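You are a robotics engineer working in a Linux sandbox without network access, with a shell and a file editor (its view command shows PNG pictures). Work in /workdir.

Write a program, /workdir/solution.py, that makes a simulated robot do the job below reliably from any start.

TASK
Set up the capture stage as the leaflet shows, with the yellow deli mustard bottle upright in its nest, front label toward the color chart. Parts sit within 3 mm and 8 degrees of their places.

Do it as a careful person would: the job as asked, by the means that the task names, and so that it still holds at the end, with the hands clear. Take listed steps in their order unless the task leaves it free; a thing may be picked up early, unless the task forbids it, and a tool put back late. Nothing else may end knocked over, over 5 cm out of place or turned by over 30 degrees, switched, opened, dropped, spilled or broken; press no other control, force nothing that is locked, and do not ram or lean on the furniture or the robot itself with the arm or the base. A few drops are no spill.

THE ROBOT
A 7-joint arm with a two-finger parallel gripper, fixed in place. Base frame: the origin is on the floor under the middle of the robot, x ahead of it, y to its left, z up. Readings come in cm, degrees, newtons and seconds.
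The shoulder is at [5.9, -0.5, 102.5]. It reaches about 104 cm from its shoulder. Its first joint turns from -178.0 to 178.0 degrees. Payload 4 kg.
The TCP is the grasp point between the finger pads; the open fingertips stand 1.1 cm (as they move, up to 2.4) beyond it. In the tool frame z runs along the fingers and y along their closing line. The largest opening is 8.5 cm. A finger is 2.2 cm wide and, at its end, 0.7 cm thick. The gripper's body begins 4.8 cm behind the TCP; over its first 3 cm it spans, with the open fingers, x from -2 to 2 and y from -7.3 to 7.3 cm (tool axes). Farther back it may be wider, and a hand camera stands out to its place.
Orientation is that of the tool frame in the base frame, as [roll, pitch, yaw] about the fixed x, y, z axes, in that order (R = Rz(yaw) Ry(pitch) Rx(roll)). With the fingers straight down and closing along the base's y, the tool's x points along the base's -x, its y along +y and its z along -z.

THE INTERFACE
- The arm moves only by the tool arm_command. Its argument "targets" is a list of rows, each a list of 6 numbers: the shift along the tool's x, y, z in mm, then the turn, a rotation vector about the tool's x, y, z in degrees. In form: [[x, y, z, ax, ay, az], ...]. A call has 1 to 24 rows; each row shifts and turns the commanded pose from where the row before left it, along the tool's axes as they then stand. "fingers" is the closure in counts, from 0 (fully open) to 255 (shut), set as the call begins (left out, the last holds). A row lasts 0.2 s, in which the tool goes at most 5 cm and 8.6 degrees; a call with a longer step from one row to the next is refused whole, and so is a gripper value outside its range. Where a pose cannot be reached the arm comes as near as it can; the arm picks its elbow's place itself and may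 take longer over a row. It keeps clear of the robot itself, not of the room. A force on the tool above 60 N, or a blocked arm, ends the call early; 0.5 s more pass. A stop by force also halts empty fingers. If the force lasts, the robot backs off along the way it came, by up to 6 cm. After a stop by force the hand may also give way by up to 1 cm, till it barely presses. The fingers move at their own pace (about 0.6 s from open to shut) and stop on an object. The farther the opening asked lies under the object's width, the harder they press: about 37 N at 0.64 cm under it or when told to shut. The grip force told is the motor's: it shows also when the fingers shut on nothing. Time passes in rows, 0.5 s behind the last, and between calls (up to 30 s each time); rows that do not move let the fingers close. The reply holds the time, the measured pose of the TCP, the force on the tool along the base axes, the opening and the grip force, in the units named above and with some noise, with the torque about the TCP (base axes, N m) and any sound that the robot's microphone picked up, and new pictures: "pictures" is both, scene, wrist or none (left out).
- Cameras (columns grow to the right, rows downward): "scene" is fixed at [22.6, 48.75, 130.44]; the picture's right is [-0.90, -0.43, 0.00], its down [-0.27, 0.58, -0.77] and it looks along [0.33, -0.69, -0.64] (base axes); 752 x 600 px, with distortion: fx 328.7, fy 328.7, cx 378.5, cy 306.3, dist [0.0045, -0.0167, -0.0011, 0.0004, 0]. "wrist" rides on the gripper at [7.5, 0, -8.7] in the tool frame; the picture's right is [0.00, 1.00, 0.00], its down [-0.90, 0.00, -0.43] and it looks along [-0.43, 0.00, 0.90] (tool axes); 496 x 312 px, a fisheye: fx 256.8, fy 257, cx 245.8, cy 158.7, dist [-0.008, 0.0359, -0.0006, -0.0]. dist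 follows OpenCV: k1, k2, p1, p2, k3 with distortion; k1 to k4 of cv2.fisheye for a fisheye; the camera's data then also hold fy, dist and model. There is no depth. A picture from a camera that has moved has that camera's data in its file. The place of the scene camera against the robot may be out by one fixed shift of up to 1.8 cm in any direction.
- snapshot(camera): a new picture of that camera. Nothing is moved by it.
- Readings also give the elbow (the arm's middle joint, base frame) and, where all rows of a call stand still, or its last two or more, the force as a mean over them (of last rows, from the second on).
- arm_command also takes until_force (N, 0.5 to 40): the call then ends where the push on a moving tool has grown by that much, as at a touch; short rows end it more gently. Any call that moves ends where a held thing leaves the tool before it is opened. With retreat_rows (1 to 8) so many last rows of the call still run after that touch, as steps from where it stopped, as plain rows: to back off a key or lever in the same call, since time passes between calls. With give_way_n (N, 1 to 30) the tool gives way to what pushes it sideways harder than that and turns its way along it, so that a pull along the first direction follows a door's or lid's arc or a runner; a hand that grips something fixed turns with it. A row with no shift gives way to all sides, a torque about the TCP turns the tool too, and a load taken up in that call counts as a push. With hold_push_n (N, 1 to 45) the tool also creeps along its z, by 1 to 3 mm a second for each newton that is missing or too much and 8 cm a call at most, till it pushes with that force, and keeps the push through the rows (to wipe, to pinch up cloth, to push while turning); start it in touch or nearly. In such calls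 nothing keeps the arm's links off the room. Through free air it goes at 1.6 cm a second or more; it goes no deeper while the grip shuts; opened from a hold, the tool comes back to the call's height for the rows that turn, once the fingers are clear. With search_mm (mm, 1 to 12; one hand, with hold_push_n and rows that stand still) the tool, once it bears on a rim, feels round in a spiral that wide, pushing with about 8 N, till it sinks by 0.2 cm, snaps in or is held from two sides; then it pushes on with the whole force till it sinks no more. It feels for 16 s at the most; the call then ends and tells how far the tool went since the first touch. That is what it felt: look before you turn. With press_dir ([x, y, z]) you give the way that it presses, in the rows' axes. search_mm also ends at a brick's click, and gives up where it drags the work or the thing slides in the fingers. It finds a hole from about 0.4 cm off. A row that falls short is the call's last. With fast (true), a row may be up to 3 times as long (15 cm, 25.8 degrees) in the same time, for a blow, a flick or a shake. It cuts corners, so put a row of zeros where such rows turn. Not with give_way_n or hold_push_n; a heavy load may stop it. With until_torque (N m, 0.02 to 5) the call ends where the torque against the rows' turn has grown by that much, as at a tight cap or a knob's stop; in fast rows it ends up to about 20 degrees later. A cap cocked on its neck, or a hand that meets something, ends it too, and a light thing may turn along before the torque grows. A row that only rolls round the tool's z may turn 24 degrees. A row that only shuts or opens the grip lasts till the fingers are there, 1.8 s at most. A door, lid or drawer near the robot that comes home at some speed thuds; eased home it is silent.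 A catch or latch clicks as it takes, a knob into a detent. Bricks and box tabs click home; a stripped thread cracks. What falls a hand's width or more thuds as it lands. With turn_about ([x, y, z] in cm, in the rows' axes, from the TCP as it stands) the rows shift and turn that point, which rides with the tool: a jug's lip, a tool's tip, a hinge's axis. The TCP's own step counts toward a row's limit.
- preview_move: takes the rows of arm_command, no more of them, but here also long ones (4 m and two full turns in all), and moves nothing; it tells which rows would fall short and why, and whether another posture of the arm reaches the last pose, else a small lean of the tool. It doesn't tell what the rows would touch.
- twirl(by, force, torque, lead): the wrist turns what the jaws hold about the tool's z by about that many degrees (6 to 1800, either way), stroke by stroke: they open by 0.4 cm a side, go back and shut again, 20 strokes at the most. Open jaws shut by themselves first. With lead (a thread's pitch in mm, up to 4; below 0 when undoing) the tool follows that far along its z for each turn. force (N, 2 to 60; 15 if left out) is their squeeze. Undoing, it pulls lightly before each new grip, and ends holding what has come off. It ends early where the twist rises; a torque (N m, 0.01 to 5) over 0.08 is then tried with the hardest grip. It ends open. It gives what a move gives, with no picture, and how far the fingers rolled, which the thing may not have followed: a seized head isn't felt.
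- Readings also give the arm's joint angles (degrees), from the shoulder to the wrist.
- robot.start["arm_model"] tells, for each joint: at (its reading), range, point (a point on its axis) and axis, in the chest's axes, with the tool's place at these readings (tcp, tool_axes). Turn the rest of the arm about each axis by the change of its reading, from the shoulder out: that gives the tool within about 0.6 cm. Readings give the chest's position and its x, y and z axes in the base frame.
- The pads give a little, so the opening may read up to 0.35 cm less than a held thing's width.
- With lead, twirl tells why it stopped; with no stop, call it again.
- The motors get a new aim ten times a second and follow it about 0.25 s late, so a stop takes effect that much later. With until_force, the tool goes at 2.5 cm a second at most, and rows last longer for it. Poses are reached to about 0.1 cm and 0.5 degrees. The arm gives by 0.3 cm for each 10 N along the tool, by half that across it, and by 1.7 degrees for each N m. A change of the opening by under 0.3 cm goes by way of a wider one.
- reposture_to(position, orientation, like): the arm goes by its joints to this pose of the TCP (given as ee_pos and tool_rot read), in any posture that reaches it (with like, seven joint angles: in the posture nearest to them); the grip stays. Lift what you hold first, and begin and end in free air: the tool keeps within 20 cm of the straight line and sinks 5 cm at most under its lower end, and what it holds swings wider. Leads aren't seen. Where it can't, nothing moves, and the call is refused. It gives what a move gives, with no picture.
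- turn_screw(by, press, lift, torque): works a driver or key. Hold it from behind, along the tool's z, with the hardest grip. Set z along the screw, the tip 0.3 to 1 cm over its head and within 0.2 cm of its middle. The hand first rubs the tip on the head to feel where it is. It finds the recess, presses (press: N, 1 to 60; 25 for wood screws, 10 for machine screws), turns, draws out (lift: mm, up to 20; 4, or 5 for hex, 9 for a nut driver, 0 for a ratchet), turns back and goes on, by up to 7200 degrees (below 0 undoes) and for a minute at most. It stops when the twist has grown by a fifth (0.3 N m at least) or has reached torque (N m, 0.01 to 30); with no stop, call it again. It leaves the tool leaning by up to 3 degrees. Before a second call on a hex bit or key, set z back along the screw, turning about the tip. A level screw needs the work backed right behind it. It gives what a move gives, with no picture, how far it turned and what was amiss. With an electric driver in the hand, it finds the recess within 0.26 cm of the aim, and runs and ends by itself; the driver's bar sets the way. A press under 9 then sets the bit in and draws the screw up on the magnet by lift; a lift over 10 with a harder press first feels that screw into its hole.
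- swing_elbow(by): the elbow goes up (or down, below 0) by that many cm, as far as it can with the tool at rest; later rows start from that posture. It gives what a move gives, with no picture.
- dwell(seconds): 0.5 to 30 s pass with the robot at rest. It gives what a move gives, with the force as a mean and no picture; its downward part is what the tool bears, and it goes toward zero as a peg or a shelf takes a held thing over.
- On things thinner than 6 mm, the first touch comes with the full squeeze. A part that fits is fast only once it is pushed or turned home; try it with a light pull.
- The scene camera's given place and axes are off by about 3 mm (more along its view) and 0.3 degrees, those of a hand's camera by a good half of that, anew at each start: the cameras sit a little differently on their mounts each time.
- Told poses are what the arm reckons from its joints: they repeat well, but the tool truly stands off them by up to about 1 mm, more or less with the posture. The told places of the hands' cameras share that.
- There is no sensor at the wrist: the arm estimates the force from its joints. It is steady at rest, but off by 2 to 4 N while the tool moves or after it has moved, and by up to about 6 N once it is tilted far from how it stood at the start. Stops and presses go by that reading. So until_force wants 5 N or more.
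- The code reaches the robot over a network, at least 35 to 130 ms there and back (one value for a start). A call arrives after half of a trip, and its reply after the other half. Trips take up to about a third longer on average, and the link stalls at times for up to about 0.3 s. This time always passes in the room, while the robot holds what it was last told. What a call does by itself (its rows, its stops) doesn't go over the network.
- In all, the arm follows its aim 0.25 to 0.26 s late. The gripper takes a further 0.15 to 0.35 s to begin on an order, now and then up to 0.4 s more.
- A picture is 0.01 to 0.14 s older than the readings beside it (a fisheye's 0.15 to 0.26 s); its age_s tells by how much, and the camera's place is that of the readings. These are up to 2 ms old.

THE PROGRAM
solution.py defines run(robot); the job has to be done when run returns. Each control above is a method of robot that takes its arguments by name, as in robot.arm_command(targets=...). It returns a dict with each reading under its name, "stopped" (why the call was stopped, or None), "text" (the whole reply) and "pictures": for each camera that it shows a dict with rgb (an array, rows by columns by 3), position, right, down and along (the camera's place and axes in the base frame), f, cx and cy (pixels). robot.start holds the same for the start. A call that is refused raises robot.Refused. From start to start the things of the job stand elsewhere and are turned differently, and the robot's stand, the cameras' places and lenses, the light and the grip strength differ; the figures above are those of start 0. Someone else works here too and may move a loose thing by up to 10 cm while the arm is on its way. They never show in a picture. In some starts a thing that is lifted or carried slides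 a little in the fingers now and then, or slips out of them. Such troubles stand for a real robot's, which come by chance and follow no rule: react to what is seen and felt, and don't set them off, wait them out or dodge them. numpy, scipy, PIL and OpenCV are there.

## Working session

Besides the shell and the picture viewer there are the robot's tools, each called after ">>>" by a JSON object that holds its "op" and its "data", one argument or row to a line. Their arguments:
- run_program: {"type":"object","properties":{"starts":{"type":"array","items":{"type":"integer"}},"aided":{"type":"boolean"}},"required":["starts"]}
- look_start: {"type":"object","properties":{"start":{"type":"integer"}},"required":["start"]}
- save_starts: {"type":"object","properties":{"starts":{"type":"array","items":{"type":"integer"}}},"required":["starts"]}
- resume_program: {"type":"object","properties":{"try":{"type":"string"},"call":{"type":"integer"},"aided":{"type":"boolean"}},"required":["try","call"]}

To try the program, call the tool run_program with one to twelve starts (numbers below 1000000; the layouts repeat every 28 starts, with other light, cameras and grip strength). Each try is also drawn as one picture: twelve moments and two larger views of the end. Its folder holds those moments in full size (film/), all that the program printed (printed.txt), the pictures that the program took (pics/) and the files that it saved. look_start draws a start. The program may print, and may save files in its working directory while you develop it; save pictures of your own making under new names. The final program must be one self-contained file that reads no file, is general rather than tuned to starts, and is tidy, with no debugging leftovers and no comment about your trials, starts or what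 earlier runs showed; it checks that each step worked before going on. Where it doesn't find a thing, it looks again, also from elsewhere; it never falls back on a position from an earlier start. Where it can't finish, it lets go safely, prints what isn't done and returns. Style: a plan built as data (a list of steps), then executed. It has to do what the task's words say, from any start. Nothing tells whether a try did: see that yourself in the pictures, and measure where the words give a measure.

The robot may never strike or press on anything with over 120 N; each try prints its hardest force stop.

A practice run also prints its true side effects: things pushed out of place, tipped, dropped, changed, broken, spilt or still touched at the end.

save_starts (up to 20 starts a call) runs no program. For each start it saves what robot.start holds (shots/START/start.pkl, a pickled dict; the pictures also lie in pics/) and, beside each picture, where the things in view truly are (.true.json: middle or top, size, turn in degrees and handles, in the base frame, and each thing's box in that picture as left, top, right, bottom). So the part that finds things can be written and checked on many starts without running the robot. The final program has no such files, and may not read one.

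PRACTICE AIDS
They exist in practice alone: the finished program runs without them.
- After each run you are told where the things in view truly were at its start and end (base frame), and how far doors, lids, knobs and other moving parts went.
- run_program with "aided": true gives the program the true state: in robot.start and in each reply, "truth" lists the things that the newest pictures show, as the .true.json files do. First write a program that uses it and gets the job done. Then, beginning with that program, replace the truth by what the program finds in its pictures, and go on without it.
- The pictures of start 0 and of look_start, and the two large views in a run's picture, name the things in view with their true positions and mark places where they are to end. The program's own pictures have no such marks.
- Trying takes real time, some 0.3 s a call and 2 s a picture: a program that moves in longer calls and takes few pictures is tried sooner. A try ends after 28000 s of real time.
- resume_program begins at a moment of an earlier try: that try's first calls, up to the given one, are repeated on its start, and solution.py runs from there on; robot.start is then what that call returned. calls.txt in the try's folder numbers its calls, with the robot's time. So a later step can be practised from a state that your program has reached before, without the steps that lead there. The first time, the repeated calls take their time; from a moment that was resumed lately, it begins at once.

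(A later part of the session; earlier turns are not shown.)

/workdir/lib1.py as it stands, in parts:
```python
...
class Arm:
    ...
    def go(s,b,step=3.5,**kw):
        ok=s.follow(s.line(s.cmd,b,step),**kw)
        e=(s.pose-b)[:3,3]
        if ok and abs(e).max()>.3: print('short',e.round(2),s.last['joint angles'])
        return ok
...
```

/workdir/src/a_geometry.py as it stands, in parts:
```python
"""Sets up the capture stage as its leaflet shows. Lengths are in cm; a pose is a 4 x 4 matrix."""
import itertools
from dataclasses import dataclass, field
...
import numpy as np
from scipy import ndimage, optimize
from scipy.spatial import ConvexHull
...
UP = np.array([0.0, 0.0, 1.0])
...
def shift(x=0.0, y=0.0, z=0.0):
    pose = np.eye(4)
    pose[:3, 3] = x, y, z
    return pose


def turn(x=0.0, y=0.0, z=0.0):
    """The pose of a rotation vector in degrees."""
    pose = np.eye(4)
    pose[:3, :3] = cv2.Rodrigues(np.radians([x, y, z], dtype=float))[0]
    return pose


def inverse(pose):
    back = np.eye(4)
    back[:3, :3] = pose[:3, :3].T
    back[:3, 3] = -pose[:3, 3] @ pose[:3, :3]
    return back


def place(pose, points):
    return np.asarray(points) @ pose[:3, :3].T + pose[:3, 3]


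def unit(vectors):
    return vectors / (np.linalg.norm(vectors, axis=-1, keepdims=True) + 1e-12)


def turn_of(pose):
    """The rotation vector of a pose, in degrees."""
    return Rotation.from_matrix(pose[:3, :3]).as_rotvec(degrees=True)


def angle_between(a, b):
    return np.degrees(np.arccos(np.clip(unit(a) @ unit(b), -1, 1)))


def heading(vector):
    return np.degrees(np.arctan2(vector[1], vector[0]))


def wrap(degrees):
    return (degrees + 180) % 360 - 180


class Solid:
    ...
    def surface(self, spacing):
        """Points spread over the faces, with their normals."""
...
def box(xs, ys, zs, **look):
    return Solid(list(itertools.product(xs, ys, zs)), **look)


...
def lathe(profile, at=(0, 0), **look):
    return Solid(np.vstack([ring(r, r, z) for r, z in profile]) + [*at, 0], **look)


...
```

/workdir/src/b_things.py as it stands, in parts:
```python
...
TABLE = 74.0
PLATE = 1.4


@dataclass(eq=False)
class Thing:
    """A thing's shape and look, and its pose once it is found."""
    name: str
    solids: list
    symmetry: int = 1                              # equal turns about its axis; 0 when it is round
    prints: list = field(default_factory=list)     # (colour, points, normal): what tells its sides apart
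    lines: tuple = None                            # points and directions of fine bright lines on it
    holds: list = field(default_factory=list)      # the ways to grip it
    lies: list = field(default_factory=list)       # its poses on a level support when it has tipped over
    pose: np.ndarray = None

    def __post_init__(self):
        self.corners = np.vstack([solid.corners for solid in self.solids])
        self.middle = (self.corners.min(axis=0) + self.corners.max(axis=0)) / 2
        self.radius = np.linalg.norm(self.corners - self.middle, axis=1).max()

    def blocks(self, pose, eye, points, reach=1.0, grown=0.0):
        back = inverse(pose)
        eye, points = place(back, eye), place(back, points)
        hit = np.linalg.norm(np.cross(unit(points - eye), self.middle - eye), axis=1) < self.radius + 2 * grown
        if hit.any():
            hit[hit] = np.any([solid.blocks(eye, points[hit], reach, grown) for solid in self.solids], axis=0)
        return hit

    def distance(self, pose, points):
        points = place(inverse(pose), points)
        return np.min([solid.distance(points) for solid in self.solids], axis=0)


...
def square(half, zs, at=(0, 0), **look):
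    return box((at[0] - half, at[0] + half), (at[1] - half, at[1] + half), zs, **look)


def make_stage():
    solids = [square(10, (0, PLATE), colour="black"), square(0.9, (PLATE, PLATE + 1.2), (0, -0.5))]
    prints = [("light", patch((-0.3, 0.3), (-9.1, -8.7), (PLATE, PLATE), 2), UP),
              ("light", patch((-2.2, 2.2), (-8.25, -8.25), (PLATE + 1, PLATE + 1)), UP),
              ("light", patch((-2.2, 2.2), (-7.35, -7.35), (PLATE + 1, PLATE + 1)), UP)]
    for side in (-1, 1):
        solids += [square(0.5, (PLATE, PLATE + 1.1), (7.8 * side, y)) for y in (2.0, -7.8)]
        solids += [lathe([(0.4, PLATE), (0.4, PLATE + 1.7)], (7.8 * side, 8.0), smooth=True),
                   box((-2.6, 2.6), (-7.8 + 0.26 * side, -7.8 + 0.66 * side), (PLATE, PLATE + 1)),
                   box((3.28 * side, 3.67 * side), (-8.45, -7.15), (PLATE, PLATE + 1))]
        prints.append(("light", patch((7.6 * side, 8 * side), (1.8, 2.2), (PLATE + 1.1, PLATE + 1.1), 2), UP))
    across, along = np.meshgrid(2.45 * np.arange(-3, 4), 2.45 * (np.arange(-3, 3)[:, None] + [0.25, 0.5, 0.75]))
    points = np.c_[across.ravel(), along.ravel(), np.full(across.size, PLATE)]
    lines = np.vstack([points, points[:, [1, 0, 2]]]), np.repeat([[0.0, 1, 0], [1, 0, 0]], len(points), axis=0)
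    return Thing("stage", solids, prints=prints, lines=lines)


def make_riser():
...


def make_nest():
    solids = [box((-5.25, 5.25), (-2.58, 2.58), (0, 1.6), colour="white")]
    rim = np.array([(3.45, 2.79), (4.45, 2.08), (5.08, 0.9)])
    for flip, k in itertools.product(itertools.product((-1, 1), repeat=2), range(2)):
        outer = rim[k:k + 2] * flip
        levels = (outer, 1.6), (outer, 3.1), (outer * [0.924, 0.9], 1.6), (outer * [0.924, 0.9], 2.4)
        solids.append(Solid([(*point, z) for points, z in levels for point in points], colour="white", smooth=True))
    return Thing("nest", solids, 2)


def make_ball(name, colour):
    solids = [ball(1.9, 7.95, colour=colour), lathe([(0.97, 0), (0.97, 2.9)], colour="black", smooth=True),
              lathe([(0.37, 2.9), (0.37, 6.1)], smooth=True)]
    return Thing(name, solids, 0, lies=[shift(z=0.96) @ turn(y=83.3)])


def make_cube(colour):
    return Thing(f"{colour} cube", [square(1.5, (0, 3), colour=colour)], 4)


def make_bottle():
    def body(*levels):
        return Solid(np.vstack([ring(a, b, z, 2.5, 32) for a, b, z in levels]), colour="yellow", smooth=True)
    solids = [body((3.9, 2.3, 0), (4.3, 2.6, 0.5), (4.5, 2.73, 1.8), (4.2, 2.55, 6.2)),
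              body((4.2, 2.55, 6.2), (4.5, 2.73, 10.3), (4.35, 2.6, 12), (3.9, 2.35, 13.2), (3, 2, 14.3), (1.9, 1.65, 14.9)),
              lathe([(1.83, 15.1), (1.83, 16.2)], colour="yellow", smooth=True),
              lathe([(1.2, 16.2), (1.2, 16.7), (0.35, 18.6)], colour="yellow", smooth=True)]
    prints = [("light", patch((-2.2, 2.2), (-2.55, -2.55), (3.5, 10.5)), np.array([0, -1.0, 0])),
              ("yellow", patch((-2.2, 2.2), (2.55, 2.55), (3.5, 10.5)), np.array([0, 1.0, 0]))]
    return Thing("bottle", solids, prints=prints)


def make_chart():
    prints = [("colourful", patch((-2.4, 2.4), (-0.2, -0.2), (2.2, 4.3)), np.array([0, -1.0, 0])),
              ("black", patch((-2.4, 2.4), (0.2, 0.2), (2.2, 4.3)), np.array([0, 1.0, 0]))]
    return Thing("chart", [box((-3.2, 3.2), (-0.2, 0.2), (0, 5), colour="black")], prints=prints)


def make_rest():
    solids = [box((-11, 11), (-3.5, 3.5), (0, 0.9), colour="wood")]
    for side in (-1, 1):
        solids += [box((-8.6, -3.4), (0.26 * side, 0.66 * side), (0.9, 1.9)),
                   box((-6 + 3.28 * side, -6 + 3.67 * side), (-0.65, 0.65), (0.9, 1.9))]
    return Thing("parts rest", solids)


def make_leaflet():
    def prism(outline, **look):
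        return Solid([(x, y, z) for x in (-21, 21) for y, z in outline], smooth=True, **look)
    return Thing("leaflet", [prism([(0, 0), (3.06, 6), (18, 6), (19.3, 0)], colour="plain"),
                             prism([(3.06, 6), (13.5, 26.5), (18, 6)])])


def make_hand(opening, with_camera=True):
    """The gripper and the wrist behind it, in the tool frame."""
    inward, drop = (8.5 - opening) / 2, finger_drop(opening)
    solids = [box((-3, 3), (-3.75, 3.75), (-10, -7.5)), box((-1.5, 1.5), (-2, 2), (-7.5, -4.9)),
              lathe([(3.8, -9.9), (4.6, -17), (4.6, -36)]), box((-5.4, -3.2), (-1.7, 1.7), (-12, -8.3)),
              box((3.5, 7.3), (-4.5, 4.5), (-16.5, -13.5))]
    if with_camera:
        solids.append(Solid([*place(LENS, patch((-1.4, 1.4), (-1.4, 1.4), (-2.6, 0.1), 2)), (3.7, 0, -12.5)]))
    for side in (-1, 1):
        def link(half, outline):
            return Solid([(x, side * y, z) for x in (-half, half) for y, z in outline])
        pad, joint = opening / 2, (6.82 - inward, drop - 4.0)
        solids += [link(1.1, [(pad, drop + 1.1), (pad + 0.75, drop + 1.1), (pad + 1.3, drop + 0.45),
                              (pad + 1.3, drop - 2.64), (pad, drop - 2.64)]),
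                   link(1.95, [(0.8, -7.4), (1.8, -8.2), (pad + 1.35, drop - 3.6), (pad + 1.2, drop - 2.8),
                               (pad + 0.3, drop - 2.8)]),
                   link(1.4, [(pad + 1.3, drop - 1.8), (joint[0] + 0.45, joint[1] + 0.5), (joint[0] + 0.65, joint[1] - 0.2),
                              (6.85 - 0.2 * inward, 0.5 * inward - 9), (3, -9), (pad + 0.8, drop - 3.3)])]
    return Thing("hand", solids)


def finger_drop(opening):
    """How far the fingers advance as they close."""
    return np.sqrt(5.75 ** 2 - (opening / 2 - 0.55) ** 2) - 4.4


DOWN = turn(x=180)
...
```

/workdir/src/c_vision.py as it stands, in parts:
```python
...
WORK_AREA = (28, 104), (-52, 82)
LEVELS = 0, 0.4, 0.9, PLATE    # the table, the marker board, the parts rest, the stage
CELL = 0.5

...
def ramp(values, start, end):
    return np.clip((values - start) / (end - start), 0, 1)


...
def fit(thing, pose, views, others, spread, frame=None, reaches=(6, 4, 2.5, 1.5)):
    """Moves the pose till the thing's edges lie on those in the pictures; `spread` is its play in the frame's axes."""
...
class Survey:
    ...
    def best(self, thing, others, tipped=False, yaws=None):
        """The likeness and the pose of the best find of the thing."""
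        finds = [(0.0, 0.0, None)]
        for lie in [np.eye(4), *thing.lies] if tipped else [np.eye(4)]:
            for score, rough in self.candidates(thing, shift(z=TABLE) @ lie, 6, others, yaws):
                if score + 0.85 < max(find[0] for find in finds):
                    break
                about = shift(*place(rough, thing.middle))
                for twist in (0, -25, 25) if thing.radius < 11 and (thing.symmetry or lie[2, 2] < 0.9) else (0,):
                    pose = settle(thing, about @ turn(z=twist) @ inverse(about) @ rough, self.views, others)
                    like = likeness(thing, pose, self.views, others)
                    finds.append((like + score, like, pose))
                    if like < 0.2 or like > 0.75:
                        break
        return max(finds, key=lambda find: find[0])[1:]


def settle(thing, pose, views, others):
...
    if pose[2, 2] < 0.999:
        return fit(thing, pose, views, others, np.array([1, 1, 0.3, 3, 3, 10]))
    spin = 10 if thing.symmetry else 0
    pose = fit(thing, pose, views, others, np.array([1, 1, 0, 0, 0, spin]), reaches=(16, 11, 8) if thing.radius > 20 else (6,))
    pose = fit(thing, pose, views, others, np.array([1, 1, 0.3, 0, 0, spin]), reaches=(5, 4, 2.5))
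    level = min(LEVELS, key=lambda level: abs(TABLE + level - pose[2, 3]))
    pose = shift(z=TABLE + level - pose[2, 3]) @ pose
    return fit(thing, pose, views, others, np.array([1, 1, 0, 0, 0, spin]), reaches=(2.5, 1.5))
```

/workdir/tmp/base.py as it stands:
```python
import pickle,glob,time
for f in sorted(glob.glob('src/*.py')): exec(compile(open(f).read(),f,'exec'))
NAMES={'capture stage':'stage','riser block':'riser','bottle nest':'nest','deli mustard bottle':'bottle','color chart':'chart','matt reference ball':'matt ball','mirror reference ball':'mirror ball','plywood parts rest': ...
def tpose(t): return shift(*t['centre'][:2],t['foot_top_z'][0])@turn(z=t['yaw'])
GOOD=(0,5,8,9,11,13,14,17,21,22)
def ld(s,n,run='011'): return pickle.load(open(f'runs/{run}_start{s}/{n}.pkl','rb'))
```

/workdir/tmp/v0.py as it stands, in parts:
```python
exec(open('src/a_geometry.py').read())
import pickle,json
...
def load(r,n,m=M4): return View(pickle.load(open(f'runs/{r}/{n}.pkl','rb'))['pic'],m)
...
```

```bash
cd /workdir && python3 - <<'E'
s=open('src/b_things.py').read()
s=s.replace('''@dataclass(eq=False)
class Thing:''','''@dataclass
class Hold:
    """A way to grip a part: the point of the pads that lies `bite` behind their tips meets its axis at `height`."""
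    width: float
    height: float
    bite: float
    floor: float                                   # the pads stay above this height on the upright part
    headings: tuple                                # of the hand's x about the part's axis
    sides: tuple = (0,)                            # shifts of the pads along the part
    cost: float = 0.0


@dataclass(eq=False)
class Thing:''')
s=s.replace("    holds: list = field(default_factory=list)      # the ways to grip it\n","    holds: list = field(default_factory=list)\n")
s=s.replace("    pose: np.ndarray = None\n","    deck: float = 0.0                              # the height of its top, if other things may stand on it\n    pose: np.ndarray = None\n")
s=s.replace("prints=prints, lines=lines)","prints=prints, lines=lines, deck=PLATE)")
s=s.replace('''    return Thing("riser", [square(2.27, (0, 3), colour="metal"), square(0.9, (3, 4.1), colour="metal")], 4)''',
'''    solids = [square(2.27, (0, 3), colour="metal"), square(0.9, (3, 4.1), colour="metal")]
    return Thing("riser", solids, 4, holds=[Hold(4.6, 1.6, 1.0, 0.4, QUARTERS)])''')
s=s.replace('''Thing("nest", solids, 2)''','''Thing("nest", solids, 2, holds=[Hold(5.2, 0.9, 0.7, 0.2, (0, 180))])''')
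s=s.replace('''Thing(name, solids, 0, lies=''','''Thing(name, solids, 0, holds=[Hold(3.8, 7.95, 1.5, 0, ANY_WAY)], lies=''')
s=s.replace('''    return Thing(f"{colour} cube", [square(1.5, (0, 3), colour=colour)], 4)''','''    holds = [Hold(3.0, 1.6, 1.0, 0.35, QUARTERS, (0, -0.6, 0.6, -1.2, 1.2)),
             Hold(3.0, 2.2, 0.6, 1.2, QUARTERS, (0, -0.6, 0.6, -1.2, 1.2), cost=1.5)]
    return Thing(f"{colour} cube", [square(1.5, (0, 3), colour=colour)], 4, holds=holds)''')
s=s.replace('''Thing("bottle", solids, prints=prints)''','''Thing("bottle", solids, prints=prints, holds=[Hold(3.66, 15.65, 0.7, 14.85, ANY_WAY)])''')
s=s.replace('''colour="black")], prints=prints)''','''colour="black")], prints=prints,
                 holds=[Hold(6.4, 3.4, 1.3, 1.6, (90, 270))])''')
s=s.replace('''    return Thing("parts rest", solids)
''','''    solids += [lathe([(0.4, 0.9), (0.4, 2.1)], (x, 0), smooth=True) for x in (2.5, 8.5)]
    return Thing("parts rest", solids, 2, deck=0.9)


def make_board():
    return Thing("marker board", [box((-11, 11), (-8, 8), (0, 0.4), colour="plain")], 2, deck=0.4)
''')
s=s.replace("PLATE = 1.4\n","PLATE = 1.4\nQUARTERS = 0, 90, 180, 270\nANY_WAY = tuple(range(0, 360, 15))\n")
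s=s.replace("def make_hand(","@functools.lru_cache\ndef make_hand(")
a=s.index("    for side in (-1, 1):\n        solids += [box((-8.6"); b=s.index("    solids += [lathe([(0.4, 0.9)")
s=s[:a]+s[b:]
s=s.replace("    solids += [lathe([(0.4, 0.9), (0.4, 2.1)], (x, 0), smooth=True) for x in (2.5, 8.5)]\n","")
s=s.replace('''    solids = [box((-11, 11), (-3.5, 3.5), (0, 0.9), colour="wood")]
    return Thing("parts rest", solids, 2, deck=0.9)''','''    return Thing("parts rest", [box((-11, 11), (-3.5, 3.5), (0, 0.9), colour="wood")], 2, deck=0.9)''')
open('src/b_things.py','w').write(s)
s=open('src/a_geometry.py').read()
s=s.replace("import itertools","import functools\nimport itertools").replace("from scipy import ndimage, optimize","from scipy import ndimage")
open('src/a_geometry.py','w').write(s)
s=open('src/c_vision.py').read()
s=s.replace("LEVELS = 0, 0.4, 0.9, PLATE    # the table, the marker board, the parts rest, the stage\n","")
s=s[:s.index("def settle(")]+'''def ground(point, things):
    """The height of what lies under the point."""
    decks = [thing.deck for thing in things
             if thing.deck and thing.solids[0].distance(place(inverse(thing.pose), point) * [1, 1, 0] + 0.1 * UP) < 0]
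    return TABLE + max(decks, default=0)


def settle(thing, pose, views, others):
    """Fits the pose of a thing that rests on something."""
    if pose[2, 2] < 0.999:
        return fit(thing, pose, views, others, np.array([1, 1, 0.3, 3, 3, 10]))
    spread = np.array([1, 1, 0, 0, 0, 10 if thing.symmetry else 0])
    for reaches in (16, 11, 8) if thing.radius > 20 else (7, 5), (5, 3, 2, 1.5):
        pose = shift(z=(TABLE if thing.radius > 11 else ground(pose[:3, 3], others)) - pose[2, 3]) @ pose
        pose = fit(thing, pose, views, others, spread, reaches=reaches)
    return pose
'''
s=s.replace("""                finds = [(0.0""","XX")
open('src/c_vision.py','w').write(s)
E
cat > src/d_planning.py <<'E'


# ---------------------------------------------------------------- planning

SHOULDER = np.array([6.0, 0.0, 102.5])
UPPER_ARM, FOREARM, WRIST_TO_TCP = 42.08, 31.43, 31.0
LONGEST_REACH, SHORTEST_REACH = 71.0, 28.0
LEANS = 0, 10, -10, 18, -18, 25, -25, 32, 40, 47, -40, -47
PICK_GAP, RELEASE_GAP = 1.6, 0.9     # how much wider than the part the fingers open


def hand_pose(position, spin, lean=(0, 0)):
    """The fingers point down, the camera is on the side of `spin`; then the hand leans about its x and y."""
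    return shift(*position) @ turn(z=spin) @ DOWN @ turn(*lean)


def spin_and_lean(pose):
    level = turn(*unit(np.cross(pose[:3, 2], -UP)) * angle_between(-UP, pose[:3, 2])) @ pose
    return heading(level[:3, 0]), turn_of(inverse(level) @ pose)[:2]


def to_wrist(pose):
    return pose[:3, 3] - WRIST_TO_TCP * pose[:3, 2] - SHOULDER


def wrist_angles(pose):
    """The twist, bend and roll of the wrist with the elbow straight up."""
    reach = np.clip(np.linalg.norm(to_wrist(pose)), 12, UPPER_ARM + FOREARM)
    out = unit(to_wrist(pose))
    side = unit(np.cross(UP, out))
    dip = np.arccos(min(1, (FOREARM ** 2 + reach ** 2 - UPPER_ARM ** 2) / (2 * FOREARM * reach)))
    forearm = out * np.cos(dip) - np.cross(out, side) * np.sin(dip)
    hinge = unit(np.cross(forearm, pose[:3, 2]))
    roll = np.degrees(np.arctan2(hinge @ pose[:3, 0], -hinge @ pose[:3, 1]))
    return angle_between(hinge, side), angle_between(forearm, pose[:3, 2]), roll


def strain(pose):
    """0 where the arm is at ease in this pose; it grows toward the arm's limits."""
    reach = np.linalg.norm(to_wrist(pose))
    twist, bend, roll = wrist_angles(pose)
    if not SHORTEST_REACH < reach < LONGEST_REACH + 0.5 or twist > 85 or not 9 < bend < 113:
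        return np.inf
    return float(ramp(reach, 68, 72) + 2 * ramp(twist, 45, 85) + 2 * ramp(bend, 25, 9) + 2 * ramp(abs(roll), 150, 180))


def within_reach(pose):
    """The pose, drawn level toward the robot as far as the arm's length asks."""
    wrist = to_wrist(pose)
    excess = np.hypot(*wrist[:2]) - np.sqrt(max((LONGEST_REACH + 0.5) ** 2 - wrist[2] ** 2, 0))
    return shift(*-max(excess, 0) * unit(wrist[:2])) @ pose


def line(start, end, roll, step=3.0):
    """Poses after start up to end. The hand spins the way that keeps the wrist's roll, now `roll`, in its range."""
    (spin, lean), (end_spin, end_lean) = spin_and_lean(start), spin_and_lean(end)
    swing = wrap(end_spin - spin)
    end_roll = roll + swing - wrap(heading(to_wrist(end)) - heading(to_wrist(start)))
    if abs(swing) > 20 or np.linalg.norm(end[:2, 3] - start[:2, 3]) > 10:
        swing += 360 * round((wrist_angles(end)[2] - end_roll) / 360)
    travel = end[:3, 3] - start[:3, 3]
    count = int(max(np.linalg.norm(travel) / step, (abs(swing) + np.linalg.norm(end_lean - lean)) / 7.5)) + 1
    return [hand_pose(start[:3, 3] + part * travel, spin + part * swing, lean + part * (end_lean - lean))
            for part in np.arange(1, count + 1) / count]


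def spread_points(solids, spacing):
    return np.vstack([points for solid in solids
                      for points in (solid.corners[::len(solid.corners) // 30 + 1],
                                     solid.surface(spacing * max(1, solid.radius / 3.5))[0])])


@functools.lru_cache
def hand_points(opening):
    return spread_points(make_hand(min(opening, 8.5)).solids, 0.55)


class Room:
    """The things as columns down to the table, so that from a clear pose the way straight up is clear too."""

    def __init__(self, things):
        self.columns = []
        for thing in things:
            for solid in thing.solids:
                corners = place(thing.pose, solid.corners)
                normals = solid.planes[:, :3] @ thing.pose[:3, :3].T
                planes = np.c_[normals, solid.planes[:, 3] - normals @ thing.pose[:3, 3]][normals[:, 2] > 0.01]
                walls = np.insert(ConvexHull(corners[:, :2]).equations, 2, 0, axis=1)
                slack = 0.7 if thing.deck and solid is thing.solids[0] else 0
                self.columns.append((corners.min(axis=0) * [1, 1, 0], corners.max(axis=0), np.vstack([planes, walls]), slack))

    def clearance(self, points, enough=3.0):
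        low, high = points.min(axis=0) - enough, points.max(axis=0) + enough
        least = min(enough, points[:, 2].min() - TABLE + 0.7)
        for start, end, planes, slack in self.columns:
            if np.all(start < high) and np.all(end > low):
                near = points[np.all((points > start - least) & (points < end + least), axis=1)]
                if len(near):
                    least = min(least, (near @ planes[:, :3].T + planes[:, 3]).max(axis=1).min() + slack)
            if least < 0:
                break
        return least

    def cost(self, pose, opening, rise):
        """How awkward it is for the hand to come down by `rise` to this pose."""
        cost = max(strain(pose), strain(shift(z=rise) @ pose))
        clearance = self.clearance(place(pose, hand_points(opening)), 1.5) if cost < np.inf else 0
        return cost + 1.5 / clearance ** 2 - 0.66 if clearance > 0.25 else np.inf

    def route(self, start, end, roll, points, lowest=0.0):
        """Legs that lead up, across and down, as low as clears everything; None if there are none."""
        best, best_clearance = None, 0.4
        for height in np.arange(max(min(start[2, 3], end[2, 3]), lowest), 115, 1.5):
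            up, down = (shift(z=max(height - pose[2, 3], 0)) @ pose for pose in (start, end))
            legs = [line(start, up, roll), line(up, down, roll), line(down, end, 0)]
            checked = [up, *legs[1], *(pose for pose in legs[0] + legs[2] if not np.allclose(pose, within_reach(pose)))]
            clearance = 2.5
            for pose in checked[::-1]:
                clearance = min(clearance, self.clearance(place(within_reach(pose), points), 2.5))
                if clearance <= best_clearance:
                    break
            else:
                best, best_clearance = [[within_reach(pose) for pose in leg] for leg in legs], clearance + 0.2
                if clearance >= 2.3:
                    break
        return best


@dataclass
class Move:
    """A grip on a part, as the hand's pose in the part's frame, and where the part is to go."""
    cost: float
    grip: np.ndarray
    width: float
    goal: np.ndarray


def grips(part):
    """The (cost, grip, width) of each way to take the part, the handiest first."""
    found = []
    for hold in part.holds:
        for angle, side, lean in itertools.product(hold.headings, hold.sides, LEANS):
            low = hold.bite * np.cos(np.radians(lean)) + 1.1 * abs(np.sin(np.radians(lean)))
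            pads = turn(z=angle) @ shift(side, 0, max(hold.height, hold.floor + low)) @ DOWN @ turn(y=lean)
            cost = hold.cost + 1.5 * abs(side) + (lean / 22) ** 2
            found.append((cost, pads @ shift(z=hold.bite - 1.1 - finger_drop(hold.width)), hold.width))
    return sorted(found, key=lambda grip: grip[0])


def twins(part, pose):
    """The poses in which the part looks the same."""
    return [pose @ turn(z=angle) for angle in (range(0, 360, 360 // part.symmetry) if part.symmetry else ANY_WAY)]


def best_move(part, start, goals, room, rise, limit=np.inf):
    """The least awkward move of the part from start to one of the goals, where it must come down by `rise`."""
    known = {}

    def cost(pose, opening, rise):
        key = (pose.round(2) + 0.0).tobytes(), opening
        if key not in known:
            known[key] = room.cost(pose, round(opening, 1), rise)
        return known[key]

    best = None
    for (base, grip, width), pose in itertools.product(grips(part), lying_twins(part, start)):
        if base >= limit:
            break
        if abs((pose @ grip)[2, 1]) > 0.2 or (pose @ grip)[2, 2] > -0.6:
            continue
        pick = base + cost(pose @ grip, width + PICK_GAP, 5)
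        for goal in goals if pick < limit else []:
            total = pick + cost(goal @ grip, width + RELEASE_GAP, rise)
            total += abs(wrist_angles(pose @ grip)[2] - wrist_angles(goal @ grip)[2]) / 400 if total < limit else 0
            if total < limit:
                best, limit = Move(total, inverse(start) @ pose @ grip, width, goal @ inverse(pose) @ start), total
    return best


def lying_twins(part, pose):
    """A round part that lies is taken as rolled so that its y is level."""
    if part.symmetry or pose[2, 2] > 0.9:
        return [pose]
    return [pose @ turn(z=heading(pose[2]))]
E
cat > tmp/t3.py <<'E'
exec(open('tmp/base.py').read())
A=pickle.load(open('tmp/alltruth.pkl','rb'))
SEATS={'riser':(0,-.5,1.4),'nest':(0,-.5,4.4),'matt ball':(-7.8,8,1.4),'mirror ball':(7.8,8,1.4),'orange cube':(-7.8,2,1.4),'blue cube':(7.8,2,1.4),'green cube':(7.8,-7.8,1.4),'red cube':(-7.8,-7.8,1.4),'bottle':(0,-.5,6),'chart':(0,-7.8,1.4)}
for s in range(28):
    th={t.name:t for t in [make_stage(),make_leaflet(),make_rest(),make_bottle(),make_chart()]+[make_cube(c) for c in ('red','green','blue','orange')]+[make_nest(),make_riser(),make_ball('matt ball','matt'),make_ball('mirror ball','shiny')]}
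    for k,v in A[s].items():
        if NAMES.get(k) in th:
            t=th[NAMES[k]]; t.pose=tpose(v)@shift(y=-9.65*(t.name=='leaflet'))
            if v['tilt']: R=turn(z={8:180,25:v['yaw']}[s])@turn(y=v['tilt']); t.pose=shift(*v['centre'])@turn(z=180*(s==8))@R@shift(z=-4.9)
    if th['leaflet'].pose is None: th['leaflet'].pose=shift(th['stage'].pose[0,3]+23.5,th['stage'].pose[1,3],74)@turn(z=-90)
    o=[];t0=time.time()
    for n,p in SEATS.items():
        t=th[n]; g=th['stage'].pose@shift(*p); room=Room([x for x in th.values() if x is not t and x.pose is not None])
        m=best_move(t,t.pose,twins(t,g),room,3)
        if m is None: o.append(f'{n[:3]} --')
        elif m.cost>2.5: sp,ln=spin_and_lean(inverse(th['stage'].pose)@m.goal@m.grip); o.append(f"{n[:3]} {m.cost:.0f} s{sp:.0f} l{ln[1]:.0f}")
        t.pose=g
    print(s,'|'.join(o),round(time.time()-t0))
E
python3 tmp/t3.py
```

```text
0 ora 17 s-0 l32|blu 13 s180 l40|cha 5 s-90 l-10 2
1 ora --|blu 9 s180 l40 2
2 ora 16 s-0 l32|blu 10 s-0 l-40|cha 4 s-90 l-10 2
3 ora --|blu 7 s180 l40|cha 6 s-90 l-10 1
4 ora --|blu 12 s180 l32|cha 4 s-90 l-10 2
5 ora --|blu 10 s180 l40|gre 3 s180 l25|cha 4 s-90 l-18 2
6 ora --|blu 7 s180 l40|cha 4 s-90 l-10 2
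7 nes 3 s0 l-18|ora 11 s-0 l32|blu 7 s-0 l-40|bot --|cha 4 s-90 l-18 2
8 mir --|ora --|blu --|cha 4 s-90 l-18 1
9 nes 5 s0 l32|ora --|blu 10 s180 l32|cha 4 s-90 l-10 1
10 ora --|blu 8 s-0 l-40|bot 3 s-135 l25 2
11 ora --|blu 10 s180 l32|cha 4 s-90 l-10 2
12 ora --|blu 12 s180 l32|cha 4 s-90 l-10 2
13 ora --|blu --|cha 3 s-90 l-18 1
14 ora 7 s0 l40|blu 8 s-0 l-40|cha -- 2
15 ora --|blu 9 s180 l40|gre 3 s180 l18|bot 3 s-120 l18|cha 3 s-90 l-18 2
16 ora --|blu 8 s180 l40|cha 5 s-90 l-10 2
17 ora --|blu 8 s180 l40|gre 4 s180 l32|bot 4 s-165 l32|cha 4 s-90 l-18 2
18 nes 4 s0 l32|ora --|blu 7 s180 l40|cha 5 s-90 l-10 2
19 ora --|blu 8 s-0 l-40|gre 3 s180 l25|cha 5 s-90 l-10 2
20 ora --|blu 8 s-0 l-40|cha 5 s-90 l-10 2
21 ora --|blu 18 s-0 l-40|cha 3 s-90 l-10 1
22 ora --|blu 8 s180 l40|cha 5 s-90 l-18 2
23 ora --|blu 8 s180 l40|cha 4 s-90 l-18 2
24 ora 9 s0 l40|blu 7 s-0 l-40|cha 5 s-90 l-18 2
25 mir 6 s-0 l-47|ora 8 s-0 l40|blu 8 s180 l40|cha 4 s-90 l-10 1
26 ora --|blu 7 s180 l40|cha 5 s-90 l-10 2
27 nes 3 s0 l10|ora 10 s-0 l32|blu 7 s180 l40|cha 5 s-90 l-10 1
```

```bash
cd /workdir && ls src && cat > tmp/t4.py <<'E'
exec(open('tmp/base.py').read())
st=make_stage(); st.pose=shift(z=74); r=make_riser(); r.pose=shift(0,-.5,75.4); n=make_nest(); n.pose=shift(0,-.5,78.4); b=make_ball('b','matt'); b.pose=shift(7.8,8,75.4)
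rooms=[Room([x]) for x in (st,n,b)]
np.set_printoptions(linewidth=220)
for gap in (.5,):
  pts=spread_points(make_hand(3+gap).solids,.25)
  for az,leans,sides in ((180,(18,25,32,40,47),(0,-.6,-.9,-1.2,-1.5)),(270,(-5,0,5,10),(-1.0,-1.2,-1.4,-1.6))):
    for height,bite,floor in ((1.6,1,.35),(2.2,.6,1.2),(2.5,.5,1.9)):
        print('az',az,'h',height,'sides',sides)
        for lean in leans:
            o=[]
            for side in sides:
                low=bite*np.cos(np.radians(lean))+1.1*abs(np.sin(np.radians(lean)))
                H=shift(7.8,2,75.4)@turn(z=az)@shift(side,0,max(height,floor+low))@DOWN@turn(y=lean)@shift(z=bite-1.1-finger_drop(3))
                o.append('/'.join(f'{rm.clearance(place(H,pts),2):.2f}' for rm in rooms[1:]))
            print('  ',lean,*o,sep='  ')
E
python3 tmp/t4.py
```

```text
a_geometry.py
b_things.py
c_vision.py
d_planning.py
az 180 h 1.6 sides (0, -0.6, -0.9, -1.2, -1.5)
    18  1.21/-1.04  1.81/-0.67  2.00/-0.50  2.00/-0.29  2.00/-0.08
    25  1.15/-0.69  1.75/-0.37  2.00/-0.17  2.00/0.04  2.00/0.28
    32  1.11/-0.43  1.71/-0.05  2.00/0.17  2.00/0.43  2.00/0.69
    40  1.10/-0.10  1.70/0.37  2.00/0.63  2.00/0.89  2.00/1.10
    47  1.10/0.23  1.70/0.75  2.00/1.00  2.00/1.08  2.00/1.12
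az 180 h 2.2 sides (0, -0.6, -0.9, -1.2, -1.5)
    18  1.33/-0.97  1.93/-0.61  2.00/-0.41  2.00/-0.21  2.00/0.01
    25  1.32/-0.61  1.92/-0.26  2.00/-0.05  2.00/0.17  2.00/0.43
    32  1.32/-0.32  1.92/0.10  2.00/0.36  2.00/0.62  2.00/0.88
    40  1.35/0.08  1.95/0.59  2.00/0.85  2.00/1.09  2.00/1.17
    47  1.40/0.48  2.00/0.99  2.00/1.08  2.00/1.12  2.00/1.19
az 180 h 2.5 sides (0, -0.6, -0.9, -1.2, -1.5)
    18  1.36/-0.84  1.96/-0.60  2.00/-0.39  2.00/-0.18  2.00/0.03
    25  1.36/-0.59  1.96/-0.23  2.00/-0.02  2.00/0.21  2.00/0.47
    32  1.38/-0.28  1.98/0.14  2.00/0.40  2.00/0.66  2.00/0.92
    40  1.42/0.13  2.00/0.65  2.00/0.91  2.00/1.11  2.00/1.18
    47  1.47/0.55  2.00/1.04  2.00/1.08  2.00/1.14  2.00/1.21
az 270 h 1.6 sides (-1.0, -1.2, -1.4, -1.6)
    -5  -0.63/1.87  -0.50/1.77  -0.31/1.60  -0.23/1.42
    0  -0.48/1.33  -0.28/1.21  -0.08/1.09  -0.05/0.92
    5  -0.30/0.67  -0.10/0.57  0.05/0.49  0.09/0.41
    10  -0.22/0.05  -0.09/0.00  0.07/-0.02  0.23/-0.15
az 270 h 2.2 sides (-1.0, -1.2, -1.4, -1.6)
    -5  -0.36/2.00  -0.18/1.83  -0.18/1.66  -0.08/1.50
    0  -0.18/1.50  -0.05/1.34  -0.05/1.17  -0.02/1.00
    5  -0.18/1.04  -0.00/0.87  0.08/0.70  0.25/0.52
    10  -0.18/0.53  -0.02/0.36  0.14/0.18  0.34/-0.02
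az 270 h 2.5 sides (-1.0, -1.2, -1.4, -1.6)
    -5  -0.34/2.00  -0.14/1.86  -0.06/1.69  0.01/1.52
    0  -0.18/1.58  -0.01/1.41  0.05/1.24  0.07/1.08
    5  -0.18/1.10  0.00/0.94  0.16/0.77  0.25/0.60
    10  -0.18/0.63  -0.00/0.47  0.16/0.33  0.36/0.18
```

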